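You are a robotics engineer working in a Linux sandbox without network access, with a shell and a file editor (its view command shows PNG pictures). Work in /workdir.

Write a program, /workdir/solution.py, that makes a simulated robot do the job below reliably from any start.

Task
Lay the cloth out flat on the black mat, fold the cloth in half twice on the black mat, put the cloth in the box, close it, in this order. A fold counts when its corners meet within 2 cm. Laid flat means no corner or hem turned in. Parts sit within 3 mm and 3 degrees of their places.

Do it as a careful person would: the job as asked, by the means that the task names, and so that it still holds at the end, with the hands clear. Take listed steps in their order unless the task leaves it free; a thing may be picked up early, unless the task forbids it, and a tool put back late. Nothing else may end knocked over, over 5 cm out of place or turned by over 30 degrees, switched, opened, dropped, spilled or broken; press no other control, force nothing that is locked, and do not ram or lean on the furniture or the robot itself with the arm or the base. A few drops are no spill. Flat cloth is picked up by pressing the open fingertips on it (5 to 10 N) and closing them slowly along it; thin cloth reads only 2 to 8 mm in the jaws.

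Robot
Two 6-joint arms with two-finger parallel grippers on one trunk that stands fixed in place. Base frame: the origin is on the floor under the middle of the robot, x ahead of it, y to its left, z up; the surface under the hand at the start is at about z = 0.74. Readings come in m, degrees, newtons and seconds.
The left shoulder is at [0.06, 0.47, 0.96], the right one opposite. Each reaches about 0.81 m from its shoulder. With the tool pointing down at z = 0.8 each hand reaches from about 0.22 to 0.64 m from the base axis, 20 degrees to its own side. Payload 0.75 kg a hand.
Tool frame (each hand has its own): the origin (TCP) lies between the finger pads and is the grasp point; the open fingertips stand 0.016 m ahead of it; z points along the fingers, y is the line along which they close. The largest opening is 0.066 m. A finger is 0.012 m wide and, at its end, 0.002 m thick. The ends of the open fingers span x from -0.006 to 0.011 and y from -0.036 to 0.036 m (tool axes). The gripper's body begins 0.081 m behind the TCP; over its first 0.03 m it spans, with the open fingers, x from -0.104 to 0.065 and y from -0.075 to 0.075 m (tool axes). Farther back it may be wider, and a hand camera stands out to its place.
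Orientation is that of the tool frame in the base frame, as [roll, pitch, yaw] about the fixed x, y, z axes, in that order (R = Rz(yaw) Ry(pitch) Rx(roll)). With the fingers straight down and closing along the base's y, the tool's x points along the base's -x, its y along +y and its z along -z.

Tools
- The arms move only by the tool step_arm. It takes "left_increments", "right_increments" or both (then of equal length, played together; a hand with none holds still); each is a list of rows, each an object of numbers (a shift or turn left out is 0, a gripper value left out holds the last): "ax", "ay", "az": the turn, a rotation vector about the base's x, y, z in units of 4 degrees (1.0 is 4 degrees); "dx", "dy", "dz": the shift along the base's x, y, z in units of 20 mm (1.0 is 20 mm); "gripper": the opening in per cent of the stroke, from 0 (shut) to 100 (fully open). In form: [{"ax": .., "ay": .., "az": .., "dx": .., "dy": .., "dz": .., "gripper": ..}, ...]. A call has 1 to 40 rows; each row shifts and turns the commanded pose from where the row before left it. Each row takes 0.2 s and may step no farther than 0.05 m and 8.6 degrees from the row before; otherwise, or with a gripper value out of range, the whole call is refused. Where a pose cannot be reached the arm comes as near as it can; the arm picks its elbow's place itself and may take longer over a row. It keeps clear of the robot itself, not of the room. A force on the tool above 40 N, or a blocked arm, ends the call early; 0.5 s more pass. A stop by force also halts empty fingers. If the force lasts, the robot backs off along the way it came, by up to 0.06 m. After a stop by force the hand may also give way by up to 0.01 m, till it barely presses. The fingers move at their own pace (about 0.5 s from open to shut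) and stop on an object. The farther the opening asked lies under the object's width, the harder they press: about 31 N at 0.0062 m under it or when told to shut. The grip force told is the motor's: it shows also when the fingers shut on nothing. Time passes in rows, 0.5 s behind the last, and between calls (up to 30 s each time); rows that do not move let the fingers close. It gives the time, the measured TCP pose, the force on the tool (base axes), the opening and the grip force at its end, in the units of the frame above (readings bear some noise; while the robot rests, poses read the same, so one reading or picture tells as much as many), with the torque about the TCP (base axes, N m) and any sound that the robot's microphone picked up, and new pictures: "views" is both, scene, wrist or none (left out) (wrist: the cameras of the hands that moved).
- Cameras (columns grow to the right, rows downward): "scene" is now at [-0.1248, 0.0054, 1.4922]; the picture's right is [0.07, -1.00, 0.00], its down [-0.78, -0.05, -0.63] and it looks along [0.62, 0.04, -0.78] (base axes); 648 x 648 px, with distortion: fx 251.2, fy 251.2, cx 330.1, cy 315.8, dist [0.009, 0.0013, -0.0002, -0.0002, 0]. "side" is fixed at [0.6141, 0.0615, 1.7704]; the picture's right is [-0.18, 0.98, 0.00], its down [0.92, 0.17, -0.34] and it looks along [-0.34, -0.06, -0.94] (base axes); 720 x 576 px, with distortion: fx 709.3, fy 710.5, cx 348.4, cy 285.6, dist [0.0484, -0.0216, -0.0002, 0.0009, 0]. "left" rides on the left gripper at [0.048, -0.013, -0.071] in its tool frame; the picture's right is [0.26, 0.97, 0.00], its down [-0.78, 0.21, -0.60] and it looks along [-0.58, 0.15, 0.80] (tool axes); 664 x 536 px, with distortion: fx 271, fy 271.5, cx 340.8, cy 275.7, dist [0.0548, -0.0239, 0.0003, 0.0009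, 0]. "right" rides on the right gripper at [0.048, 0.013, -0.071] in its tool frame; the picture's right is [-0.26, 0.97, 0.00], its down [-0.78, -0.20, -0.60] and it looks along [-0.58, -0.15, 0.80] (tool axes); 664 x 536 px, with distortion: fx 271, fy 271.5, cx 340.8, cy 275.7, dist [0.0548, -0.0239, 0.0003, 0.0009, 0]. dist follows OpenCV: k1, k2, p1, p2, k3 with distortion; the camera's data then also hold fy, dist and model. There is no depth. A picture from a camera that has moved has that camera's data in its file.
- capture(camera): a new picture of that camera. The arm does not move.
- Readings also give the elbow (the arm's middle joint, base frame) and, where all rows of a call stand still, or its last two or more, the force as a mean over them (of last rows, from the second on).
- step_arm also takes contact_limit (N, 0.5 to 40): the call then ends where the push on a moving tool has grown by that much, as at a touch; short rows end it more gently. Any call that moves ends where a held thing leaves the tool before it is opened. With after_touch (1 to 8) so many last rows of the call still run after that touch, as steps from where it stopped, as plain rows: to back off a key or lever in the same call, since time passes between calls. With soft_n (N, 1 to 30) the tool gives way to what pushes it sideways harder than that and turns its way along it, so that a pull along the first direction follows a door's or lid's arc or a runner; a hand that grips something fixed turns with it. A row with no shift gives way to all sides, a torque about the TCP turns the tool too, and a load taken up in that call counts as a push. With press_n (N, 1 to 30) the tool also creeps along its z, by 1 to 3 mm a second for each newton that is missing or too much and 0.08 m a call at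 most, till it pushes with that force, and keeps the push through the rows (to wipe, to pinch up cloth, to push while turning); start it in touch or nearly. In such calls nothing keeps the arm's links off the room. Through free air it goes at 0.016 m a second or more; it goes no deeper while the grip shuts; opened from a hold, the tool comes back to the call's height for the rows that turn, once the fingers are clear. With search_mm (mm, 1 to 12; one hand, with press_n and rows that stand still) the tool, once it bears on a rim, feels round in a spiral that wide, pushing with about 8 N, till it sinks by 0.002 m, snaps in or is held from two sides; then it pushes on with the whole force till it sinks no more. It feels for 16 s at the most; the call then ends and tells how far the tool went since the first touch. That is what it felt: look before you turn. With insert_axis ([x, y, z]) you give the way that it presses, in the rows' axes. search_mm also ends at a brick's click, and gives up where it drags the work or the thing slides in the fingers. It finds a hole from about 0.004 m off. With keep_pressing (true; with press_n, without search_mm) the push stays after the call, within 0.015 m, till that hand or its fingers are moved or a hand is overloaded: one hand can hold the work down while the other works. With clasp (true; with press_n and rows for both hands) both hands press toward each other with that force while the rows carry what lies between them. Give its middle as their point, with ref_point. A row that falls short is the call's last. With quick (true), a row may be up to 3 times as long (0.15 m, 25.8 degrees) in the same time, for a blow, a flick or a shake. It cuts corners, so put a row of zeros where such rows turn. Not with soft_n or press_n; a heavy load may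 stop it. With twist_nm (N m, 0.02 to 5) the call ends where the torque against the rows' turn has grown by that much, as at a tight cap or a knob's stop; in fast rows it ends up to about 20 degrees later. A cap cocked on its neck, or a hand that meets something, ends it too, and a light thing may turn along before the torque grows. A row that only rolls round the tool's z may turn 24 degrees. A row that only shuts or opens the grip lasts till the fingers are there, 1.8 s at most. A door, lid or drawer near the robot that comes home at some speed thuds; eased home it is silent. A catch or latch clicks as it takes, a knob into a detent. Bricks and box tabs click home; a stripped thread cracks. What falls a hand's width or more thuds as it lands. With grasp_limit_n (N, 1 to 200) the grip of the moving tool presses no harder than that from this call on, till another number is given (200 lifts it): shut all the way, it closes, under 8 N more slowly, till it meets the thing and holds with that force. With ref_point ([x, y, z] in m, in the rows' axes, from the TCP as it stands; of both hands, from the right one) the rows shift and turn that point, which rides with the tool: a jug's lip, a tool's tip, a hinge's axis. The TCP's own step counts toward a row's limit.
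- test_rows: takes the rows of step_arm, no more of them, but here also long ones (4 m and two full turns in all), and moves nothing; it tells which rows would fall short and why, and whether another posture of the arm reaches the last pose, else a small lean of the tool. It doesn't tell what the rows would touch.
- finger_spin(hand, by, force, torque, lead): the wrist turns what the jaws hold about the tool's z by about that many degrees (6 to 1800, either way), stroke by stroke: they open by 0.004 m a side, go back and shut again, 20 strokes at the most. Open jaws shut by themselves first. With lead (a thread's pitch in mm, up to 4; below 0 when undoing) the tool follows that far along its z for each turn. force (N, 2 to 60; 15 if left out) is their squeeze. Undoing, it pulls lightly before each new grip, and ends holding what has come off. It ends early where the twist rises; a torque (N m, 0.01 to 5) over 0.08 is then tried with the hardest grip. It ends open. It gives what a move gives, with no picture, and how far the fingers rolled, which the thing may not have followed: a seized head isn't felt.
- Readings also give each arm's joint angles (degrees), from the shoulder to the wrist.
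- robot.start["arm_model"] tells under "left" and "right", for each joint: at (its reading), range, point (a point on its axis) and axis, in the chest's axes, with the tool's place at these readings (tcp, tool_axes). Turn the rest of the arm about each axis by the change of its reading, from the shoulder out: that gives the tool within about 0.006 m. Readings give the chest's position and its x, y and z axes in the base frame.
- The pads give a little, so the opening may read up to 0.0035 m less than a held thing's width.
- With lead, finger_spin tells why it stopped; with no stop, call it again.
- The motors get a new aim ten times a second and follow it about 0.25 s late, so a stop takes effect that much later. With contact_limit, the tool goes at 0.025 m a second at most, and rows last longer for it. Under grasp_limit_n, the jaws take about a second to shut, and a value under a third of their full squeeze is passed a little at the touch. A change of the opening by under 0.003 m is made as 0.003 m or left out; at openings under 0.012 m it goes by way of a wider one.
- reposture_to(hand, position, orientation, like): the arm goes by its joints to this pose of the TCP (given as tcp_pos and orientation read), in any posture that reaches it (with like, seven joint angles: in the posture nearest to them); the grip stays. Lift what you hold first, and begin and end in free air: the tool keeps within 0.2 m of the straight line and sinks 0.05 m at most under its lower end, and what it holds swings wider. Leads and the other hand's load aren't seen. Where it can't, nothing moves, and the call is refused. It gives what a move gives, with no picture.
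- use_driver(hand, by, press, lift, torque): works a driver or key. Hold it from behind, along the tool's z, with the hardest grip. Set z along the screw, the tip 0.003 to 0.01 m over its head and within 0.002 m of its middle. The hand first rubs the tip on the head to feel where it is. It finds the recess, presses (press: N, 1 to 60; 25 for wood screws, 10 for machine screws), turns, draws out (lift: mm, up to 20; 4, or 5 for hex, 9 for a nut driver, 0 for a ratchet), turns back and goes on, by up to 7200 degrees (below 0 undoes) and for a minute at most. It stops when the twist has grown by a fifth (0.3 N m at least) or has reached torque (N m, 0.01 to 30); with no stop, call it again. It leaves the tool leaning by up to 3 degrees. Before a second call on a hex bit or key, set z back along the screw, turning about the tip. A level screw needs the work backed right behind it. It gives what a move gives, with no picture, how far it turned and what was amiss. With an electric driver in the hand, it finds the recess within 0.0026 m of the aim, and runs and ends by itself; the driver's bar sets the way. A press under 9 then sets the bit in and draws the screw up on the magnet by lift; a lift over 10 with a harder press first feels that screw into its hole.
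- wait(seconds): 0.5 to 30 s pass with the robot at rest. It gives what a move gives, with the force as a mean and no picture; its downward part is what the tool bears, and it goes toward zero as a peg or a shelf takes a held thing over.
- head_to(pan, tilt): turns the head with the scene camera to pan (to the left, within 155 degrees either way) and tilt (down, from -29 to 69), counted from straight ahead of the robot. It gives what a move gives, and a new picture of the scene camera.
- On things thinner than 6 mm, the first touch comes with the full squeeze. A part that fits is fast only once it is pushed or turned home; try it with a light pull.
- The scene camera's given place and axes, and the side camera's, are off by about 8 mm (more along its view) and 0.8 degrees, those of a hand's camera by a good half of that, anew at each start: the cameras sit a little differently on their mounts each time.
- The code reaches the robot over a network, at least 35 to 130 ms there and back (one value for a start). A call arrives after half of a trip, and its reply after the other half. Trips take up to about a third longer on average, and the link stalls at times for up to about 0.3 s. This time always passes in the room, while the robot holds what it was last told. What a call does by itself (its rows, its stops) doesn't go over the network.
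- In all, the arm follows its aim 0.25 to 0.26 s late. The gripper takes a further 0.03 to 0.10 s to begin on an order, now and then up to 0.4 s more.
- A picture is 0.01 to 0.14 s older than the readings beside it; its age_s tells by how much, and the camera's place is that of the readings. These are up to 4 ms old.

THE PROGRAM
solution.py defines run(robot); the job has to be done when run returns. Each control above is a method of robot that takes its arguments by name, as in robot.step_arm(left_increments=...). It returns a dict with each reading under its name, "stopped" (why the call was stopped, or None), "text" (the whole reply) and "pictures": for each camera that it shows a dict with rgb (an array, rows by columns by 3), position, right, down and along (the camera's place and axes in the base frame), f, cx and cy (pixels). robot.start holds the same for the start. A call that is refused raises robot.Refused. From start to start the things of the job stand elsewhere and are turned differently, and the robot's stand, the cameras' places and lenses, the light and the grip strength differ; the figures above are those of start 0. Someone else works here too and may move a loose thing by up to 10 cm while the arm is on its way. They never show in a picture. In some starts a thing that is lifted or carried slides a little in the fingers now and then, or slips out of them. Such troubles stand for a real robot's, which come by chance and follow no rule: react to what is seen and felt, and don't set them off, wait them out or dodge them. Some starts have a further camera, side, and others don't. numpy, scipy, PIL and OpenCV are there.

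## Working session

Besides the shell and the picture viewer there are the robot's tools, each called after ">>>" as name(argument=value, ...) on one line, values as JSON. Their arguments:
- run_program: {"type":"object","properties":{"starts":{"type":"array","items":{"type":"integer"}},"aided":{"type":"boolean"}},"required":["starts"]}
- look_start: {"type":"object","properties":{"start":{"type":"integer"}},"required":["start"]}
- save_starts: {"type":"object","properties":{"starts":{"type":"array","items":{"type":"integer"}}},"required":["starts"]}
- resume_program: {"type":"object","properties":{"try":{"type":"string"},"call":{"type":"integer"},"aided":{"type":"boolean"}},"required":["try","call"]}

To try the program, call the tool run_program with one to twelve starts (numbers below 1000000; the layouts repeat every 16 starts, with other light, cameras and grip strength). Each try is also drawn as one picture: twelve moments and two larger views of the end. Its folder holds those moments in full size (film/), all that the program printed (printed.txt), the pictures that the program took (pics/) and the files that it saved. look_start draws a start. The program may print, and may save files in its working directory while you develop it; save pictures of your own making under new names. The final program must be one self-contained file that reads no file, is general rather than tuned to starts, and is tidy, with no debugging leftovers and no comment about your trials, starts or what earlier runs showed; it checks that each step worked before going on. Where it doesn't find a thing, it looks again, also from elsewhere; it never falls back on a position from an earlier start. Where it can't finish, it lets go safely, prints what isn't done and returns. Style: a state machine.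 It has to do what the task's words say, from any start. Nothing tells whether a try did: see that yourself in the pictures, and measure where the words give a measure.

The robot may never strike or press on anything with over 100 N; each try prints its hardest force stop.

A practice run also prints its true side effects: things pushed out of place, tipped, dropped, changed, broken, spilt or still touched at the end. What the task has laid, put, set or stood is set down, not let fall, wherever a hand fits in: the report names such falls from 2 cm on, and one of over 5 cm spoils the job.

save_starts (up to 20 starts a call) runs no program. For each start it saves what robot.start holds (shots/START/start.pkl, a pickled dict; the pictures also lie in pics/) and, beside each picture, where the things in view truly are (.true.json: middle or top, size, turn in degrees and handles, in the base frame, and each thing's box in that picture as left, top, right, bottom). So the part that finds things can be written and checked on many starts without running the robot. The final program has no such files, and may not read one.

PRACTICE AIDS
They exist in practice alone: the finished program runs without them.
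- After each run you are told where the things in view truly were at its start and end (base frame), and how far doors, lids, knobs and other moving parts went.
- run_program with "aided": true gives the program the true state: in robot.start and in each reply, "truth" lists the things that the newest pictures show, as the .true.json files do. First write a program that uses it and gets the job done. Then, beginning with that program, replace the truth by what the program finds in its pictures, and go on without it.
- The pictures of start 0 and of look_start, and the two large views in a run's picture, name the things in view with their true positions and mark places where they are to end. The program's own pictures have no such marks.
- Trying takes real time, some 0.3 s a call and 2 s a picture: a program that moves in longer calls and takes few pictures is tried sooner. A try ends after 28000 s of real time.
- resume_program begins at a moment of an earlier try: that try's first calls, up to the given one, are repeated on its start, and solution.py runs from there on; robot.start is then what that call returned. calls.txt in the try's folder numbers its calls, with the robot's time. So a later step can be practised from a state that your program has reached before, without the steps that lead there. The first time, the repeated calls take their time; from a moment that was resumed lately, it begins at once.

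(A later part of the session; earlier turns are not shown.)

```bash
cd /workdir; cat src/h_fold.py
```

```text
# ---------------------------------------------------------------- folding

class Folder:
    """Folds by lifting the fold line and laying the two halves down together, their corners trailing."""
    HANG = 0.92               # height of the fingertips while the halves hang free
    OPENING = 0.052
    LEAN = 16                 # of the fingers that take two hems at once
    PUSH, INSET, BACK, CREST = 0.026, 0.007, 0.010, 0.006
    LAYER = 0.0012            # thickness of the cloth
    DESCENT = ((0.005, 0.891), (0.125, 0.860), (0.215, 0.79), (0.24, 0.765), (0.25, 0.753))       # distance gone and height
    TRAIL = 38.0
    FOLD_BITE = (0.006, 0.052)
    STOW_WAY = ((-0.14, 1.04), (-0.14, 0.975), (-0.06, 0.93), (0.0, 0.88), (0.05, 0.82), (0.075, 0.785), (0.09, 0.765))

    def __init__(self, rig, room, hands):
        self.rig, self.room, self.hands = rig, room, hands

    def lay(self, start, way, trail=0.0):
        """Carries the held fold line to `start`, turns it across `way` and lays it down along that.

        On the way down the fingers tilt back by `trail` degrees, since layers that bend together shift on each other.
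        """
        hands = self.hands
        tips = {side: hands.tip(side)[:2] for side in SIDES}
        middle = (tips["left"] + tips["right"]) / 2
        tips = {side: tip + unit(tip - middle) * 0.002 for side, tip in tips.items()}
        twist = wrap(90.0 - heading(tips["left"] - tips["right"]))
        course = [(middle, 0.80, 0.0, 0.0), (middle, self.HANG, 0.0, 0.0), (start, self.HANG, twist, 0.0)]
        course += [(start + way * gone, z, twist, trail * min(1.0, gone / 0.2)) for gone, z in self.DESCENT]
        ways = {side: [(at_height(point, z) + rot_z(angle) @ at_height(tips[side] - middle, 0.0), hands.closing(side) + angle,
                        at_height(across(way), 0.0) * tilt) for point, z, angle, tilt in course] for side in SIDES}
        hands.carry({side: points[:3] for side, points in ways.items()}, step=0.015, rest=2)
        JOB.truth('hang %s' % [self.rig.arms[k].opening for k in SIDES]); JOB.side_shot('hang')  #dev
        hands.carry({side: points[3:] for side, points in ways.items()}, step=0.015, rest=2)
        JOB.truth('laid %s %s' % ([self.rig.arms[k].opening for k in SIDES], [self.rig.arms[k].R[:, 2].round(2) for k in SIDES]))  #dev
        hands.let_go(SIDES)

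    def once(self, square):
        """Folds the flat cloth across the middle of its left and right hems."""
        corners = square.corners
        middles = {"left": (corners[0] + corners[3]) / 2, "right": (corners[1] + corners[2]) / 2}
        line = unit(middles["left"] - middles["right"])
        grips = self.room.together(*[self.room.grips(side, middles[side] - SIGN[side] * line * 0.010, heading(across(line)), self.OPENING)
                                     for side in SIDES], 0.04)
        if not grips:
            raise Trouble("the hems are out of reach")
        self.hands.approach(grips)
        if self.hands.pinch(grips, tries=3):
            self.lay(np.array([0.208, -0.05]), direction(0.0))
        else:
            self.hands.let_go(SIDES)

    def heel_axes(self, point, line, lean):
        """The left hand closing across this line, its fingers pointing a little along it."""
        return turn(at_height(across(line), 0.0) * -lean) @ hand_axes(self.room.natural("left", point, heading(across(line))))

    @staticmethod
    def heel(R):
        """The edge of the leaning fingertips that touches, from the TCP."""
        return R @ [0.008 if R[2, 0] < 0 else -0.004, 0.0, TIP]

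    def heel_pose(self, point, R):
        return at_height(point, TABLE + 0.002) - self.heel(R), R

    def feel(self, point, R, within):
        """Sets the heel of the left fingers down to within so much of this point; returns its height."""
        arm, aim = self.rig.arms["left"], point
        for _ in range(3):
            if self.hands.tip("left")[2] < TABLE + 0.02:
                self.rig.go({"left": raised(self.hands.pose("left"), 0.03)})
            self.hands.touch_down({"left": self.heel_pose(aim, R)})
            heel = arm.p + self.heel(arm.R)
            miss = heel[:2] - point
            if abs(miss @ unit(R[:2, 0])) < within and norm(miss) < within + 0.002:
                break
            aim = aim - 0.5 * miss
        log('  FEEL', (1000 * miss).round(1), round(1000 * (heel[2] - TABLE), 2), arm.force, 'roll %.2f' % math.degrees(arm.R[2, 1]))  #dev
        return heel[2]

    def level(self, point, R):
        """Finds by touch how the open left fingers stand level on the mat at this point; returns their axes and the mat's height."""
        arm, heights, slopes = self.rig.arms["left"], [], []
        axis = unit(np.cross(R[:, 1], UP))
        for roll in (2.5, -2.5):
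            heights.append(self.feel(point, turn(axis * roll) @ R, 0.006))
            slopes.append(arm.R[2, 1])
        half = arm.opening / 2 + 0.001
        error = ((heights[0] - heights[1]) / half - sum(slopes)) / 2
        log('  LEVEL %.2f' % math.degrees(error), np.degrees(slopes))  #dev
        return turn(axis * -math.degrees(error)) @ R, heights[0] - half * (slopes[0] + error)

    def layers_at(self, square, k):
        """Feels how many layers lie a little way in from this corner, and a little farther."""
        corner, out = square.corners[k], square.outward[k]
        R = self.heel_axes(corner, out, 20)
        self.rig.park(["right"])
        self.hands.approach([Grip("left", self.heel_pose(corner + out * 0.008, R), None, 0.0, 0.0)])
        mat, *heights = (self.feel(corner - out * inset, R, within) for inset, within in ((-0.008, 0.004), (0.018, 0.002), (0.030, 0.003)))
        self.hands.lift_off(["left"])
        log('  THICK', ((np.array(heights) - mat) / self.LAYER).round(2))  #dev
        return [round((height - mat) / self.LAYER) for height in heights]

    def take_hems(self, hem, line):
        """The left hand takes both layers of the strip at this point of its hems; True if it holds them.

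        A pinch gathers only the layer that the fingers rest on. So the upper hem is pushed back and the lower one
        is pinched into a ridge; then the upper one is drawn back over that ridge and gathered round it.
        """
        hands, R = self.hands, self.heel_axes(hem, line, self.LEAN)
        if self.room.clearance(*self.heel_pose(hem - line * 0.009, R), self.OPENING) < 0.003:
            raise Trouble("there is no room at the hems")
        self.rig.park(["right"])
        hands.approach([Grip("left", self.heel_pose(hem, R), None, self.OPENING, 0.0)])
        R, mat = self.level(hem - line * 0.012, R)
        for push in (self.PUSH, 0.012, 0.012):
            self.feel(hem + line * (0.016 if push == self.PUSH else 0.022), R, 0.005)
            hands.press(["left"], 6.0)
            hands.shove({"left": line * push}, 6.0)
            layers = round((self.feel(hem + line * self.INSET, R, 0.002) - mat) / self.LAYER)
            log('  LAYERS', layers); JOB.wide('left', 'layers %d' % layers)  #dev
            if layers <= 1:
                break
        hands.shut(["left"])
        hands.keep_going({"left": [raised(hands.pose("left"), 0.004)]}, step=0.01)
        log('  SHUT', self.rig.arms['left'].opening); JOB.wide('left', 'first'); JOB.truth('first')  #dev
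        hands.open(["left"], self.OPENING)
        self.feel(hem + line * 0.027, R, 0.004)
        JOB.wide('left', 'again')  #dev
        hands.press(["left"], 6.0)
        hands.shove({"left": -line * self.BACK}, 6.0)
        JOB.wide('left', 'back')  #dev
        self.rig.settle({"left": raised(hands.pose("left"), self.CREST)})
        log('  CREST', hands.tip('left')); JOB.wide('left', 'crest')  #dev
        hands.shut(["left"], 0.0)
        hands.keep_going({"left": [raised(hands.pose("left"), 0.003)]}, step=0.01)
        log('  HEMS', self.rig.arms['left'].opening); JOB.wide('left', 'held'); JOB.truth('held')  #dev
        return hands.holds("left")

    def take_fold(self, point, line):
        """The right hand comes in low beside the left one and pinches the strip's folded edge; True if it holds it."""
        rig, room, along = self.rig, self.room, across(line)
        tip = at_height(self.hands.tip("left"), TABLE + 0.012)
        lefts = [Grip("left", with_tip(tip, hand_axes(heading(along), lean)), heading(along), 0.0, 0.4 * lean) for lean in range(self.LEAN, 52, 3)]
        lefts = [grip for grip in lefts if rig.arms["left"].margin(*grip.pose) > 3.0 and room.clearance(*grip.pose) > 0.006]
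        grips = room.together(lefts, room.grips("right", point - line * self.FOLD_BITE[0], heading(along), self.FOLD_BITE[1]), 0.040)
        if not grips:
            raise Trouble("the folded edge is out of reach")
        left, right = grips
        self.hands.keep_going({"left": [left.pose]}, step=0.01)
        rig.swing({"right": raised(moved(right.pose, -along * 0.10), 0.06)}, right.opening, rest=0)
        rig.follow({"right": [raised(moved(right.pose, -along * 0.07), 0.035), raised(right.pose, 0.025)]}, rest=0)
        JOB.truth('leaned %d %d' % (lean_of(left.pose), lean_of(right.pose)))  #dev
        return self.hands.pinch([right], tries=3)

    def twice(self, outline, square):
        """Folds the strip across the middle of its hems, which are near, and of its folded edge."""
        along = unit(square.corners[0] + square.corners[3] - square.corners[1] - square.corners[2])
        line = -across(along)
        depths = (outline.rim[np.abs((outline.rim - square.middle) @ along) < 0.03] - square.middle) @ line
        hem, fold = (square.middle + line * np.median(part) for part in (depths[depths < 0], depths[depths > 0]))
        if not self.take_hems(hem, line):
            self.hands.let_go(["left"])
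        elif self.take_fold(fold, line) and self.hands.holds("left"):
            self.lay(np.array([0.56, 0.0]), direction(180.0), self.TRAIL)
        else:
            self.hands.let_go(SIDES)

    def way_in(self, into, out):
        """Poses that draw the hanging cloth along a diagonal of the box, so that it trails and comes to lie straight."""
        hands, box = self.hands, self.room.places["box"]
        here, first = hands.tip("left")[:2], hands.closing("left")
        last = first + wrap(heading(into) - heading(out))
        way = [(at_height(here - out * back, z), first) for back, z in ((0.005, 0.80), (0.05, 0.90), (0.10, 0.98), (0.10, 1.04))]
        way += [(at_height(box[:2] + into * gone, z), last) for gone, z in self.STOW_WAY]
        return hands.plan({"left": way}, 0.014, without=("inside",))

    def stow(self, square):
        """Takes the folded cloth by the corner where both folds cross and lays it in the box; False if it was not picked up."""
        hands, box = self.hands, self.room.places["box"]
        out = square.outward[1]
        grips = self.room.grips("left", square.corners[1] - out * 0.017, heading(across(out)), 0.056)
        if not grips:
            raise Trouble("the folded cloth is out of reach")
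        self.rig.park(["right"])
        hands.approach(grips[:1])
        if not hands.pinch(grips[:1], tries=2):
            hands.let_go(["left"])
            return False
        JOB.truth('taken %s' % self.rig.arms['left'].opening); JOB.wide('left', 'taken')  #dev
        for into in sorted((direction(box[2] + 45.0 + 90.0 * k) for k in range(4)), key=lambda into: -into @ out):
            try:
                route = self.way_in(into, out)
            except Trouble:
                continue
            log('  INTO', heading(into), heading(out))  #dev
            for gone, z in self.STOW_WAY[1:2]:  #dev
                n = int(np.argmin([norm(tip_of(p) - at_height(box[:2] + into * gone, z)) for p in route['left'][:-1]])) + 1  #dev
                hands.keep_going({'left': route['left'][:n]}, step=0.04, twist=7.5); JOB.truth('way %s' % self.rig.arms['left'].opening); JOB.box_side('way'); route = {'left': route['left'][n:]}  #dev
            hands.keep_going(route, step=0.04, twist=7.5)
            JOB.truth('in %s' % self.rig.arms['left'].opening)  #dev
            hands.let_go(["left"], 0.024)
            return True
        raise Trouble("there is no way into the box")

    def retrieve(self, spots):
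        """Pinches the cloth at the most central of these spots in the box and takes it back to the mat."""
        hands, box = self.hands, self.room.places["box"]
        covered = (np.linalg.norm(spots[:, None] - spots[None, ::4], axis=2) < 0.025).sum(1)
        spot = spots[np.argmax(covered / covered.max() - 8.0 * np.linalg.norm(spots - box[:2], axis=1))]
        grips = self.room.grips("left", spot, box[2], 0.05, leeway=45, height=TABLE + 0.004, without=("inside",))
        if not grips:
            raise Trouble("the cloth in the box is out of reach")
        hands.approach(grips[:1])
        if hands.pinch(grips[:1], tries=2):
            way = (at_height(spot, 0.90), at_height(spot, 1.08), (0.46, 0.0, 1.08), (0.45, -0.02, 0.95), (0.36, 0.06, 0.755))
            hands.carry({"left": [(point, hands.closing("left")) for point in way]}, without=("inside",))
        hands.let_go(["left"])
```

```bash
cd /workdir; cat src/g_spread.py
```

```text
# ---------------------------------------------------------------- spreading

class Spreader:
    """Takes the cloth by two corners, lets it hang between the hands and lays it down trailing."""
    LANE = -0.005                 # y of the laid cloth's middle
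    NEAR, FAR = 0.275, 0.56       # x of the hands at the end of a lay towards or away from the robot
    DEEP, SHALLOW = (0.018, 0.050), (0.008, 0.042)      # a bite: how far in from the tip, and how wide

    def __init__(self, rig, room, eyes, hands):
        self.rig, self.room, self.eyes, self.hands = rig, room, eyes, hands
        self.held = []            # where the corners that were held last have been laid
        self.missed = False
        self.chance = np.random.default_rng(0)

    def corner_grips(self, side, tip, bite):
        """One finger comes down beyond the tip and draws the cloth against the other."""
        return self.room.grips(side, tip.point - tip.outward * bite[0], heading(tip.outward), bite[1], leeway=30)

    def choose(self, outline):
        """The tips to take, by hand, and the grips for them; corners that hung free are the safest."""
        tips = outline.tips()[:8]
        wide = outline.area > 0.6 * CLOTH ** 2
        doubts = [tip.doubt + self.chance.normal(0.0, 0.2) + (2.0 if wide else 3.5) * any(norm(tip.point - p) < 0.07 for p in self.held) for tip in tips]
        bite = self.SHALLOW if wide and not self.missed else self.DEEP
        grips = [{side: self.corner_grips(side, tip, bite) for side in SIDES} for tip in tips]
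        pairs = []
        for a, left in enumerate(tips):
            for b, right in enumerate(tips):
                gap = norm(left.point - right.point)
                if gap > 0.08 and (left.point - right.point)[1] > -0.3 * gap:
                    short = 50 * max(0.0, 0.29 - gap) if wide else 10 * max(0.0, 0.24 - gap)
                    pairs.append((doubts[a] + doubts[b] + 60 * max(0.0, gap - 0.33) + short, a, b))
        pairs.sort()
        for cost, a, b in pairs:
            both = self.room.together(grips[a]["left"], grips[b]["right"], 0.04)
            if both and cost < pairs[0][0] + 4.0:
                return {"left": tips[a], "right": tips[b]}, both
        single = [(doubt + options[side][0].cost / 30 - 8.0 * SIGN[side] * (tip.point - outline.middle)[1], k, side)
                  for k, (tip, doubt, options) in enumerate(zip(tips, doubts, grips)) for side in SIDES if options[side]]
        if not single:
            raise Trouble("the cloth is out of reach")
        _, k, side = min(single)
        return {side: tips[k]}, grips[k][side][:1]

    def step(self, outline):
        """One go at opening the cloth further."""
        tips, grips = self.choose(outline)
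        JOB.chosen(tips, grips)  #dev
        if len(grips) == 1:
            self.rig.park([OTHER[grips[0].side]])
        self.hands.approach(grips)
        self.missed = not self.hands.pinch(grips, lift=0.02)
        if self.missed:
            self.hands.let_go(list(tips))
        elif len(grips) == 1:
            self.draw_out(grips[0].side)
        else:
            line = tips["left"].point - tips["right"].point
            self.lay(tips, 1.0 if (outline.middle - tips["left"].point) @ across(line) > 0 else -1.0)

    def draw_out(self, side):
        """Draws one held corner to the near side of its own hand."""
        hands = self.hands
        end = np.array([0.30, self.LANE + 0.16 * SIGN[side]])
        hands.carry({side: [(point, hands.closing(side)) for point in (at_height(hands.tip(side), 0.86), at_height(end, 0.80), at_height(end, 0.755))]})
        hands.let_go([side])
        self.held = []

    def lay(self, tips, way):
        """Lays the cloth with the hands going away from the robot (way 1) or towards it (way -1)."""
        hands = self.hands
        outward = {side: direction(SIGN[side] * (90.0 - 45.0 * way)) for side in SIDES}
        first = {side: hands.closing(side) for side in SIDES}
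        twist = {side: wrap(heading(outward[side]) - heading(tips[side].outward)) for side in SIDES}
        closing = {side: first[side] + twist[side] for side in SIDES}
        span = max(min(hands.span(), 0.17), hands.span() - 0.03)
        start, end = 0.42 - 0.05 * way, self.FAR if way > 0 else self.NEAR
        line, middle = hands.tip("left") - hands.tip("right"), (hands.tip("left") + hands.tip("right")) / 2
        ways = {side: [(at_height(hands.tip(side), 0.84), first[side])] for side in SIDES}
        for t in np.linspace(0.25, 1.0, 4):
            point = at_height(middle[:2] + t * (np.array([start, self.LANE]) - middle[:2]), 0.84 + 0.23 * t)
            half = direction(heading(line) + t * wrap(90.0 - heading(line))) * span / 2
            for side in SIDES:
                ways[side].append((point + at_height(half, 0.0) * SIGN[side], first[side] + twist[side] * t))
        hands.carry(ways)
        span = hands.stretch(0.40)
        JOB.hung(span)  #dev
        span = min(span - 0.010, 0.38)
        way_down = ((0.32, 1.07), (0.29, 1.0), (0.13, 0.83), (0.04, 0.775), (0.0, 0.752))
        hands.carry({side: [((end - way * back, self.LANE + SIGN[side] * span / 2, z), closing[side]) for back, z in way_down] for side in SIDES})
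        self.held = [hands.tip(side)[:2] for side in SIDES]
        hands.let_go(SIDES)

    def smooth(self, square, corners):
        """Irons these corners of the cloth that lies open, two on a diagonal at a time."""
        for diagonal in ((0, 2), (3, 1)):
            self.hands.iron({side: (square.corners[k] - square.outward[k] * np.clip(2 * square.blunt[k] + 0.018, 0.058, 0.09), square.outward[k])
                             for side, k in zip(SIDES, diagonal) if k in corners}, tug=0.002)

    def turn_over(self, outline, square):
        """Lays the open cloth on its other face, so that a tip that was tucked under it comes to lie on top."""
        hands = self.hands
        way, corners = min((1.0, (0, 1)), (-1.0, (3, 2)), key=lambda choice: square.blunt[list(choice[1])].max() - 0.002 * choice[0])
        tips = {side: Tip(outline.nearest(square.corners[k]), square.outward[k], 0.0) for side, k in zip(SIDES, corners)}
        grips = self.room.together(*[self.corner_grips(side, tips[side], self.SHALLOW) for side in SIDES], 0.04)
        if not grips:
            return self.step(outline)
        JOB.chosen(tips, grips); log('  FLIP', way)  #dev
        hands.approach(grips)
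        if not hands.pinch(grips, lift=0.02, tries=2):
            return hands.let_go(SIDES)
        first, span = {side: hands.closing(side) for side in SIDES}, hands.span() - 0.02
        twist = {side: wrap(SIGN[side] * (90.0 - 45.0 * way) + 180.0 - heading(tips[side].outward)) for side in SIDES}
        hands.carry({side: [(at_height(hands.tip(side), 0.84), first[side]),
                            ((0.42 - 0.06 * way, self.LANE + SIGN[side] * span / 2, 1.08), first[side] + twist[side] / 2)] for side in SIDES})
        span = min(hands.stretch(0.40) - 0.010, 0.38)
        JOB.hung(span)  #dev
        end = 0.585 if way > 0 else self.NEAR
        way_down = ((0.355, 1.075, 0.5), (0.345, 1.045, 0.5), (0.255, 1.005, 0.6), (0.11, 0.83, 1.0), (0.04, 0.775, 1.0), (0.0, 0.752, 1.0))
        hands.carry({side: [((end - way * back, self.LANE + SIGN[side] * span / 2, z), first[side] + twist[side] * share)
                            for back, z, share in way_down] for side in SIDES})
        self.held = [hands.tip(side)[:2] for side in SIDES]
        hands.let_go(SIDES)
```

```bash
cd /workdir; cat src/a_head.py src/b_arm.py
```

```text
"""Spread a crumpled cloth, fold it twice, put it in its box and close the box."""
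import math

import cv2
import numpy as np
from scipy import ndimage
from scipy.optimize import least_squares
from scipy.spatial import ConvexHull
from scipy.spatial.transform import Rotation

SIDES = ("left", "right")
SIGN = {"left": 1.0, "right": -1.0}
OTHER = {"left": "right", "right": "left"}
NEAREST_HAND = {"box": "left", "lid": "right"}
UP = np.array([0.0, 0.0, 1.0])

TABLE = 0.740                 # height of the mat
TIP = 0.016                   # fingertips ahead of the TCP
STROKE = 0.066                # largest opening of the jaws
BOX_HALF, BOX_HEIGHT = 0.108, 0.060
LID_PLATE = (0.010, 0.014)    # lower and upper face of the lid's plate over its foot
LID_HEIGHT = 0.039            # top of its handle
SEAT = BOX_HEIGHT - LID_PLATE[0]      # the foot of the lid over the mat when the box is closed
CLOTH = 0.315                 # side of the cloth


class Trouble(Exception):
    """A step cannot be carried out."""


# ---------------------------------------------------------------- geometry

def rot_x(deg):
    c, s = math.cos(math.radians(deg)), math.sin(math.radians(deg))
    return np.array([[1, 0, 0], [0, c, -s], [0, s, c]])


def rot_y(deg):
    c, s = math.cos(math.radians(deg)), math.sin(math.radians(deg))
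    return np.array([[c, 0, s], [0, 1, 0], [-s, 0, c]])


def rot_z(deg):
    c, s = math.cos(math.radians(deg)), math.sin(math.radians(deg))
    return np.array([[c, -s, 0], [s, c, 0], [0, 0, 1]])


def turn(vector):
    """Matrix of a rotation vector in degrees."""
    return cv2.Rodrigues(np.radians(np.asarray(vector, float)))[0]


def turn_vector(matrix):
    return Rotation.from_matrix(matrix).as_rotvec(degrees=True)


def norm(v):
    return float(np.linalg.norm(v))


def unit(v):
    return np.asarray(v, float) / max(norm(v), 1e-9)


def heading(v):
    return math.degrees(math.atan2(v[1], v[0]))


def direction(deg):
    return np.array([math.cos(math.radians(deg)), math.sin(math.radians(deg))])


def across(v):
    return np.array([-v[1], v[0]])


def wrap(deg, period=360.0):
    return (deg + period / 2) % period - period / 2


def at_height(xy, z):
    return np.array([xy[0], xy[1], z], float)


def hand_axes(closing, lean=0.0):
    """Fingers down, closing along the heading `closing`, leaned about that line."""
    return rot_z(closing - 90.0) @ rot_y(180.0 - lean)


def square(place, half):
    """The four corners of a square at place = (x, y, yaw)."""
    u = direction(place[2]) * half
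    return np.array([place[:2] + a * u + b * across(u) for a, b in ((1, 1), (-1, 1), (-1, -1), (1, -1))])


# ---------------------------------------------------------------- arms

class Arm:
    """Kinematics of one arm, with its calibration and the state of its soft joints.

    Joints (degrees): waist, shoulder, elbow, forearm roll, wrist pitch, wrist roll.
    """
    LOW = np.array([-110.0, -60.0, 20.0, -80.0, 10.0, -165.0])
    HIGH = np.array([110.0, 77.5, 150.0, 80.0, 118.0, 165.0])
    BAND = np.array([0.15, 0.25, 0.36, 0.10, 0.15, 0.12])       # half the dead band of friction
    LOADED = np.array([0.0, 0.66, 0.0, 0.0, 0.0, 0.0])          # and how it grows with the joint's deflection
    GIVE = np.array([0.8, 0.25, 0.23, 3.0, 0.9, 3.0])           # degrees per N m
    BALLS = np.array([(0.0, y, -0.085, 0.033) for y in (-0.05, -0.025, 0.0, 0.025, 0.05)]
                     + [(x, 0.0, -0.118, 0.033) for x in (-0.08, -0.05)] + [(0.045, 0.0, -0.076, 0.024)]
                     + [(0.0, 0.0, z, 0.036) for z in (-0.13, -0.165, -0.2)]
                     + [(0.0, y, z, r) for y in (-0.024, 0.024) for z, r in ((-0.045, 0.030), (-0.005, 0.021))])

    def __init__(self, side, start):
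        model = start["arm_model"][side]
        points = np.array(model["point"])
        self.side = side
        self.shoulder = points[1] + np.array(start["chest position"])
        self.upper = norm(points[3] - points[1])
        self.fore = norm(points[5] - points[3])
        self.hand = norm(model["tcp"] - points[5])
        self.offsets = np.zeros(6)          # true minus read joint angles
        self.shift = np.zeros(3)            # true minus given place of the arm's foot
        self.slack = np.zeros(6)            # where each joint stands in its dead band, -1 to 1
        self.read(start)
        self.rebase()
        picture = start["pictures"][side]
        p, R = self.forward(self.q)
        self.lens = picture
        self.given_mount = (R.T @ (np.array(picture["position"]) - p), R.T @ camera_axes(picture))
        self.mount = self.given_mount

    def correct(self, errors):
        """Takes joint offsets (degrees), the camera's shift and turn (mm, degrees) and the foot's shift (mm)."""
        position, axes = self.given_mount
        self.offsets = errors[:6]
        self.mount = (position + axes @ errors[6:9] / 1000, axes @ turn(errors[9:12]))
        self.shift = errors[12:15] / 1000

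    def frames(self, q):
        a = rot_z(q[0]) @ rot_y(q[1])
        b = a @ rot_y(q[2])
        c = b @ rot_z(q[3])
        R = c @ rot_y(q[4]) @ rot_z(q[5])
        elbow = self.shoulder + a[:, 2] * self.upper
        wrist = elbow + b[:, 2] * self.fore
        axes = np.array([UP, a[:, 1], a[:, 1], b[:, 2], c[:, 1], R[:, 2]])
        points = np.array([self.shoulder, self.shoulder, elbow, wrist, wrist, wrist])
        return wrist + R[:, 2] * self.hand, R, axes, points

    def forward(self, q):
        return self.frames(q)[:2]

    def inverse(self, p, R):
        w = p - R[:, 2] * self.hand - self.shoulder
        cos = (w @ w - self.upper ** 2 - self.fore ** 2) / (2 * self.upper * self.fore)
        elbow = math.acos(min(1.0, max(-1.0, cos)))
        shoulder = math.atan2(math.hypot(w[0], w[1]), w[2]) - math.atan2(
            self.fore * math.sin(elbow), self.upper + self.fore * math.cos(elbow))
        waist, shoulder, elbow = heading(w), math.degrees(shoulder), math.degrees(elbow)
        W = (rot_z(waist) @ rot_y(shoulder + elbow)).T @ R
        wrist = (math.atan2(W[1, 2], W[0, 2]), math.acos(min(1.0, max(-1.0, W[2, 2]))),
                 math.atan2(W[2, 1], -W[2, 0]))
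        return np.r_[waist, shoulder, elbow, np.degrees(wrist)]

    def joints_for(self, p, R):
        """The joint readings at which the tool truly has this pose."""
        return self.inverse(p - self.shift, R) - self.offsets

    def pose_at(self, q):
        """The true pose of the tool at these joint readings."""
        p, R = self.forward(q + self.offsets)
        return p + self.shift, R

    def margin(self, p, R):
        """Degrees left to the nearest joint limit; below zero where the pose is out of reach."""
        q = self.joints_for(p, R)
        return float(min((q - self.LOW).min(), (self.HIGH - q).min()))

    def strain(self, p, R):
        """By how many degrees, or for the reach millimetres, this pose comes too near to each limit."""
        q = self.joints_for(p, R)
        w = p - self.shift - R[:, 2] * self.hand - self.shoulder
        wrist = np.array([w[2], norm(w[:2])])
        elbow = self.upper * direction(min(self.HIGH[1] + self.offsets[1] - 4.0, heading(wrist) - 14.0))
        return [*np.delete(self.LOW + 3.0 - q, 2), *np.delete(q - self.HIGH + 3.0, 1), 1000 * (norm(wrist - elbow) - self.fore)]

    @staticmethod
    def sag(q):
        a, b, c = np.sin(np.radians([q[1], q[1] + q[2], q[1] + q[2] + q[4]]))
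        return np.array([0.0, 0.85 * a + 0.95 * b, 0.28 * b, 0.0, 0.2 * c, 0.0])

    def read(self, reply):
        R = Rotation.from_euler("xyz", reply[self.side + "_orientation"], degrees=True).as_matrix()
        self.q = self.inverse(np.array(reply[self.side + "_tcp_pos"]), R)
        self.p, self.R = self.pose_at(self.q)
        self.opening = reply[self.side + "_opening"]
        self.force = np.array(reply.get(self.side + "_mean force", reply[self.side + "_wrist_force"]))

    def aim_for(self, q, push):
        """The motors' aim that brings the joints to q and presses down there."""
        p, _, axes, points = self.frames(q)
        bend = self.GIVE * np.einsum("ij,ij->i", np.cross(points - p, UP * push), axes) - self.sag(q)
        return q + bend + (self.BAND + self.LOADED * np.abs(bend)) * self.slack

    def rebase(self):
        """The motors' aim follows from where the arm has come to rest."""
        self.goal = self.q.copy()
        self.aim = self.aim_for(self.q, 0.0)

    def rows(self, path):
        """Rows for step_arm along (joints, opening, push) steps, made good for sag and friction."""
        rows = []
        p0, R0 = self.forward(self.aim)
        for q, opening, push in path:
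            moving = np.abs(q - self.goal) > 0.04
            self.slack = np.where(moving, np.sign(q - self.goal), self.slack)
            self.goal = np.where(moving, q, self.goal)
            self.aim = self.aim_for(q, push)
            p1, R1 = self.forward(self.aim)
            shift, twist = (p1 - p0) / 0.02, turn_vector(R1 @ R0.T) / 4.0
            shift *= min(1.0, 2.45 / max(norm(shift), 1e-9))
            twist *= min(1.0, 2.1 / max(norm(twist), 1e-9))
            p0, R0 = p0 + shift * 0.02, turn(twist * 4.0) @ R0
            row = dict(zip(("dx", "dy", "dz", "ax", "ay", "az"), map(float, np.r_[shift, twist].round(6))))
            if opening is not None:
                row["gripper"] = float(np.clip(100.0 * opening / STROKE, 0.0, 100.0))
            rows.append(row)
        self.aim = self.inverse(p0, R0)
        return rows

    def balls(self, pose):
        """Balls (x, y, z, radius) that hold the hand and the forearm."""
        joints = self.frames(self.inverse(*pose))[3]
        forearm = np.c_[np.linspace(joints[2], joints[3], 7), np.full(7, 0.042)]
        return np.vstack([np.c_[pose[0] + self.BALLS[:, :3] @ pose[1].T, self.BALLS[:, 3]], forearm])

    def camera_pose(self, q):
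        p, R = self.pose_at(q)
        return p + R @ self.mount[0], R @ self.mount[1]


# ---------------------------------------------------------------- cameras

def camera_axes(picture):
    u, _, v = np.linalg.svd(np.array([picture["right"], picture["down"], picture["along"]], float).T)
    return u @ v


class View:
    """A picture with the pose of its camera."""

    def __init__(self, name, picture, q=None, opening=None):
        self.name, self.q, self.opening = name, q, opening
        self.rgb = np.asarray(picture["rgb"])
        self.given_pose = np.array(picture["position"], float), camera_axes(picture)
        self.C, self.R = self.given_pose
        self.f = picture["f"]
        self.K = np.array([[self.f, 0, picture["cx"]], [0, picture.get("fy", self.f), picture["cy"]], [0, 0, 1.0]])
        self.dist = np.array(picture.get("dist", np.zeros(5)), float)
        self.free = np.ones(self.rgb.shape[:2], bool)       # pixels that no finger covers

    def project(self, points):
        c = (np.asarray(points, float).reshape(-1, 3) - self.C) @ self.R
        x = c[:, :2] / np.maximum(c[:, 2:], 1e-3)
        r2 = np.minimum((x * x).sum(1, keepdims=True), 2.6)
        k1, k2, p1, p2, k3 = self.dist
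        xy = x[:, :1] * x[:, 1:]
        tangential = np.hstack([2 * p1 * xy + p2 * (r2 + 2 * x[:, :1] ** 2), 2 * p2 * xy + p1 * (r2 + 2 * x[:, 1:] ** 2)])
        x = x * (1 + r2 * (k1 + r2 * (k2 + r2 * k3))) + np.where(r2 < 2.6, tangential, 0.0)
        return x * [self.K[0, 0], self.K[1, 1]] + self.K[:2, 2]

    def normalised(self, pixels):
        return cv2.undistortPoints(np.asarray(pixels, float).reshape(-1, 1, 2), self.K, self.dist).reshape(-1, 2)

    def rays(self, pixels):
        x = self.normalised(pixels)
        return np.c_[x, np.ones(len(x))] @ self.R.T

    def on_plane(self, pixels, z):
        d = self.rays(pixels)
        return self.C + d * (z - self.C[2]) / np.minimum(d[:, 2:], -1e-3)

    def region(self, points):
        """Mask of the convex hull of these points in space."""
        mask = np.zeros(self.rgb.shape[:2], np.uint8)
        hull = cv2.convexHull(np.clip(self.project(points), -4000, 4000).astype(np.int32))
        return cv2.fillConvexPoly(mask, hull, 1) > 0


def finger_points(opening, side):
    """Points in the tool frame whose hull holds one finger (side is 1 or -1)."""
    levels = ((0.017, -0.005, 0.008, 0.004), (-0.032, -0.015, 0.018, 0.037), (-0.06, -0.025, 0.014, 0.038))
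    return np.array([[x, side * (opening / 2 + y), z] for z, x0, x1, wide in levels
                     for x in (x0, x1) for y in (-0.003, wide)])


# ---------------------------------------------------------------- the robot

class Rig:
    """Moves the arms in true base coordinates and takes calibrated pictures."""

    def __init__(self, robot):
        self.robot = robot
        self.arms = {side: Arm(side, robot.start) for side in SIDES}
        self.scene_error = np.zeros(6)
        self.reply = robot.start
        self.stopped = ""

    def take(self, reply):
        self.reply = reply
        for arm in self.arms.values():
            arm.read(reply)

    def spaces(self, lefts, rights):
        """Distance between the two arms for every pair of these poses."""
        a = np.array([self.arms["left"].balls(pose) for pose in lefts])[:, None, :, None]
        b = np.array([self.arms["right"].balls(pose) for pose in rights])[None, :, None, :]
        return (np.linalg.norm(a[..., :3] - b[..., :3], axis=-1) - a[..., 3] - b[..., 3]).min((2, 3))

    def space_along(self, paths):
        """The least distance between the arms on these paths."""
        length = len(next(iter(paths.values())))
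        poses = [[arm.pose_at(paths[side][k][0] if side in paths else arm.q) for k in range(length)] for side, arm in self.arms.items()]
        return min(self.spaces([left], [right])[0, 0] for left, right in zip(*poses))

    def play(self, paths, contact=False, **options):
        """Runs equally long paths of (joints, opening, push); False if the robot stopped early."""
        if self.space_along(paths) < min(0.0, self.space_along({"left": [(self.arms["left"].q,)]}) - 0.002):
            raise Trouble("the arms would meet")
        for first in range(0, len(next(iter(paths.values()))), 40):
            rows = {side + "_increments": self.arms[side].rows(path[first:first + 40]) for side, path in paths.items()}
            self.take(self.robot.step_arm(**rows, **options))
            short = [str(text) for key, text in self.reply.items() if "out of reach" in key]
            self.stopped = self.reply["stopped"] or " ".join(short)
            trace_call(self, rows)  #dev
            if self.stopped:
                log('   STOP t=%.0f' % self.reply['time'], self.stopped[:150])  #dev
                break
        for side in SIDES if self.stopped else () if contact else paths:
            self.arms[side].rebase()
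        if short and not contact:
            raise Trouble("an arm fell short of its way")
        return not self.stopped

    def slipped(self):
        """Whether the last move was stopped only because something moved in the jaws."""
        return "left the tool" in self.stopped

    def follow(self, routes, opening=None, step=0.025, twist=6.0, rest=1, **options):
        """Straight lines through the poses (p, R) of each hand's route, the hands in step."""
        starts = {side: self.arms[side].pose_at(self.arms[side].goal) for side in routes}
        paths = {side: [] for side in routes}
        for leg in range(len(next(iter(routes.values())))):
            moves = {side: (route[leg][0] - starts[side][0], turn_vector(route[leg][1] @ starts[side][1].T))
                     for side, route in routes.items()}
            count = max(1, math.ceil(max(max(norm(d) / step, norm(w) / twist) for d, w in moves.values())))
            for side, (d, w) in moves.items():
                p, R = starts[side]
                paths[side] += [(self.arms[side].joints_for(p + d * t, turn(w * t) @ R), opening, 0.0)
                                for t in np.arange(1, count + 1) / count]
                starts[side] = routes[side][leg]
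        return self.play({side: path + path[-1:] * rest for side, path in paths.items()}, **options)

    def go(self, poses, **options):
        return self.follow({side: [pose] for side, pose in poses.items()}, **options)

    def settle(self, poses, within=0.0012, tries=3, **options):
        """Goes to these poses and corrects what is left."""
        for _ in range(tries):
            if not self.go(poses, **options):
                return False
            if all(norm(self.arms[side].p - p) < within for side, (p, _) in poses.items()):
                break
        return True

    def swing_paths(self, poses, opening, rest):
        goals = {side: self.arms[side].joints_for(*pose) for side, pose in poses.items()}
        count = 1
        for side, q in goals.items():
            arm = self.arms[side]
            way = [arm.forward(arm.goal + (q - arm.goal) * t) for t in np.linspace(0, 1, 9)]
            for (p0, R0), (p1, R1) in zip(way, way[1:]):
                count = max(count, math.ceil(8 * max(norm(p1 - p0) / 0.04, norm(turn_vector(R1 @ R0.T)) / 7.8)))
        steps = np.r_[np.arange(1, count + 1) / count, np.ones(rest)]
        openings = opening if isinstance(opening, dict) else dict.fromkeys(goals, opening)
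        return {side: [(self.arms[side].goal + (q - self.arms[side].goal) * t, openings[side], 0.0) for t in steps] for side, q in goals.items()}

    def swing(self, poses, opening=None, rest=1):
        """Moves through free air by the joints; two arms that would come close go one after the other."""
        turns = [poses] + [{side: pose} for side, pose in poses.items() if len(poses) > 1]
        paths = [self.swing_paths(part, opening, rest) for part in turns]
        spaces = [min(0.02, self.space_along(path)) for path in paths]
        first = int(np.argmax(spaces))
        self.play(paths[first])
        others = {side: pose for side, pose in poses.items() if side not in turns[first]}
        if others:
            self.play(self.swing_paths(others, opening, rest))

    def parked(self, side):
        arm = self.arms[side]
        return arm.shoulder + [0.25, -0.05 * SIGN[side], 0.06], hand_axes(90.0 - 11.0 * SIGN[side])

    def park(self, sides=SIDES, opening=None):
        """Takes these hands out of the way and out of the head's view."""
        away = {side: self.parked(side) for side in sides if norm(self.arms[side].p - self.parked(side)[0]) > 0.03}
        if away:
            self.swing(away, opening)

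    def unlock(self, side):
        """Parks an arm that is stuck at a limit, in whatever way the robot finds."""
        p, R = self.parked(side)
        self.take(self.robot.reposture_to(hand=side, position=p.tolist(), orientation=Rotation.from_matrix(R).as_euler("xyz", degrees=True).tolist()))
        self.arms[side].rebase()

    def look(self, name):
        picture = self.robot.capture(camera=name)["pictures"][name]
        arm = self.arms.get(name)
        return self.place_view(View(name, picture, arm.q.copy(), arm.opening) if arm else View(name, picture))

    def pose_of(self, view):
        if view.name in self.arms:
            return self.arms[view.name].camera_pose(view.q)
        return view.given_pose[0] + self.scene_error[:3] / 1000, turn(self.scene_error[3:]) @ view.given_pose[1]

    def place_view(self, view):
        """Gives the view its calibrated pose and masks the fingers in it."""
        view.C, view.R = self.pose_of(view)
        if view.name in self.arms:
            arm = self.arms[view.name]
            p, R = arm.pose_at(view.q)
            covered = np.zeros_like(view.free)
            for finger in (1, -1):
                covered |= view.region(p + finger_points(view.opening, finger) @ R.T)
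            view.free = ~ndimage.binary_dilation(np.maximum.accumulate(covered, axis=0), iterations=5)
        return view

    def viewpoint(self, side, target, distance, lean, roll, row=115):
        """Tool pose from which the hand's camera sees the target above the fingers."""
        arm = self.arms[side]
        ray = arm.mount[1] @ unit([0.0, (row - arm.lens["cy"]) / arm.lens["f"], 1.0])
        p = np.asarray(target, float)
        for _ in range(4):
            R = rot_z(heading(p - arm.shoulder)) @ rot_y(180.0 - lean) @ rot_z(roll)
            p = target - R @ (ray * distance + arm.mount[0])
        return p, R
```

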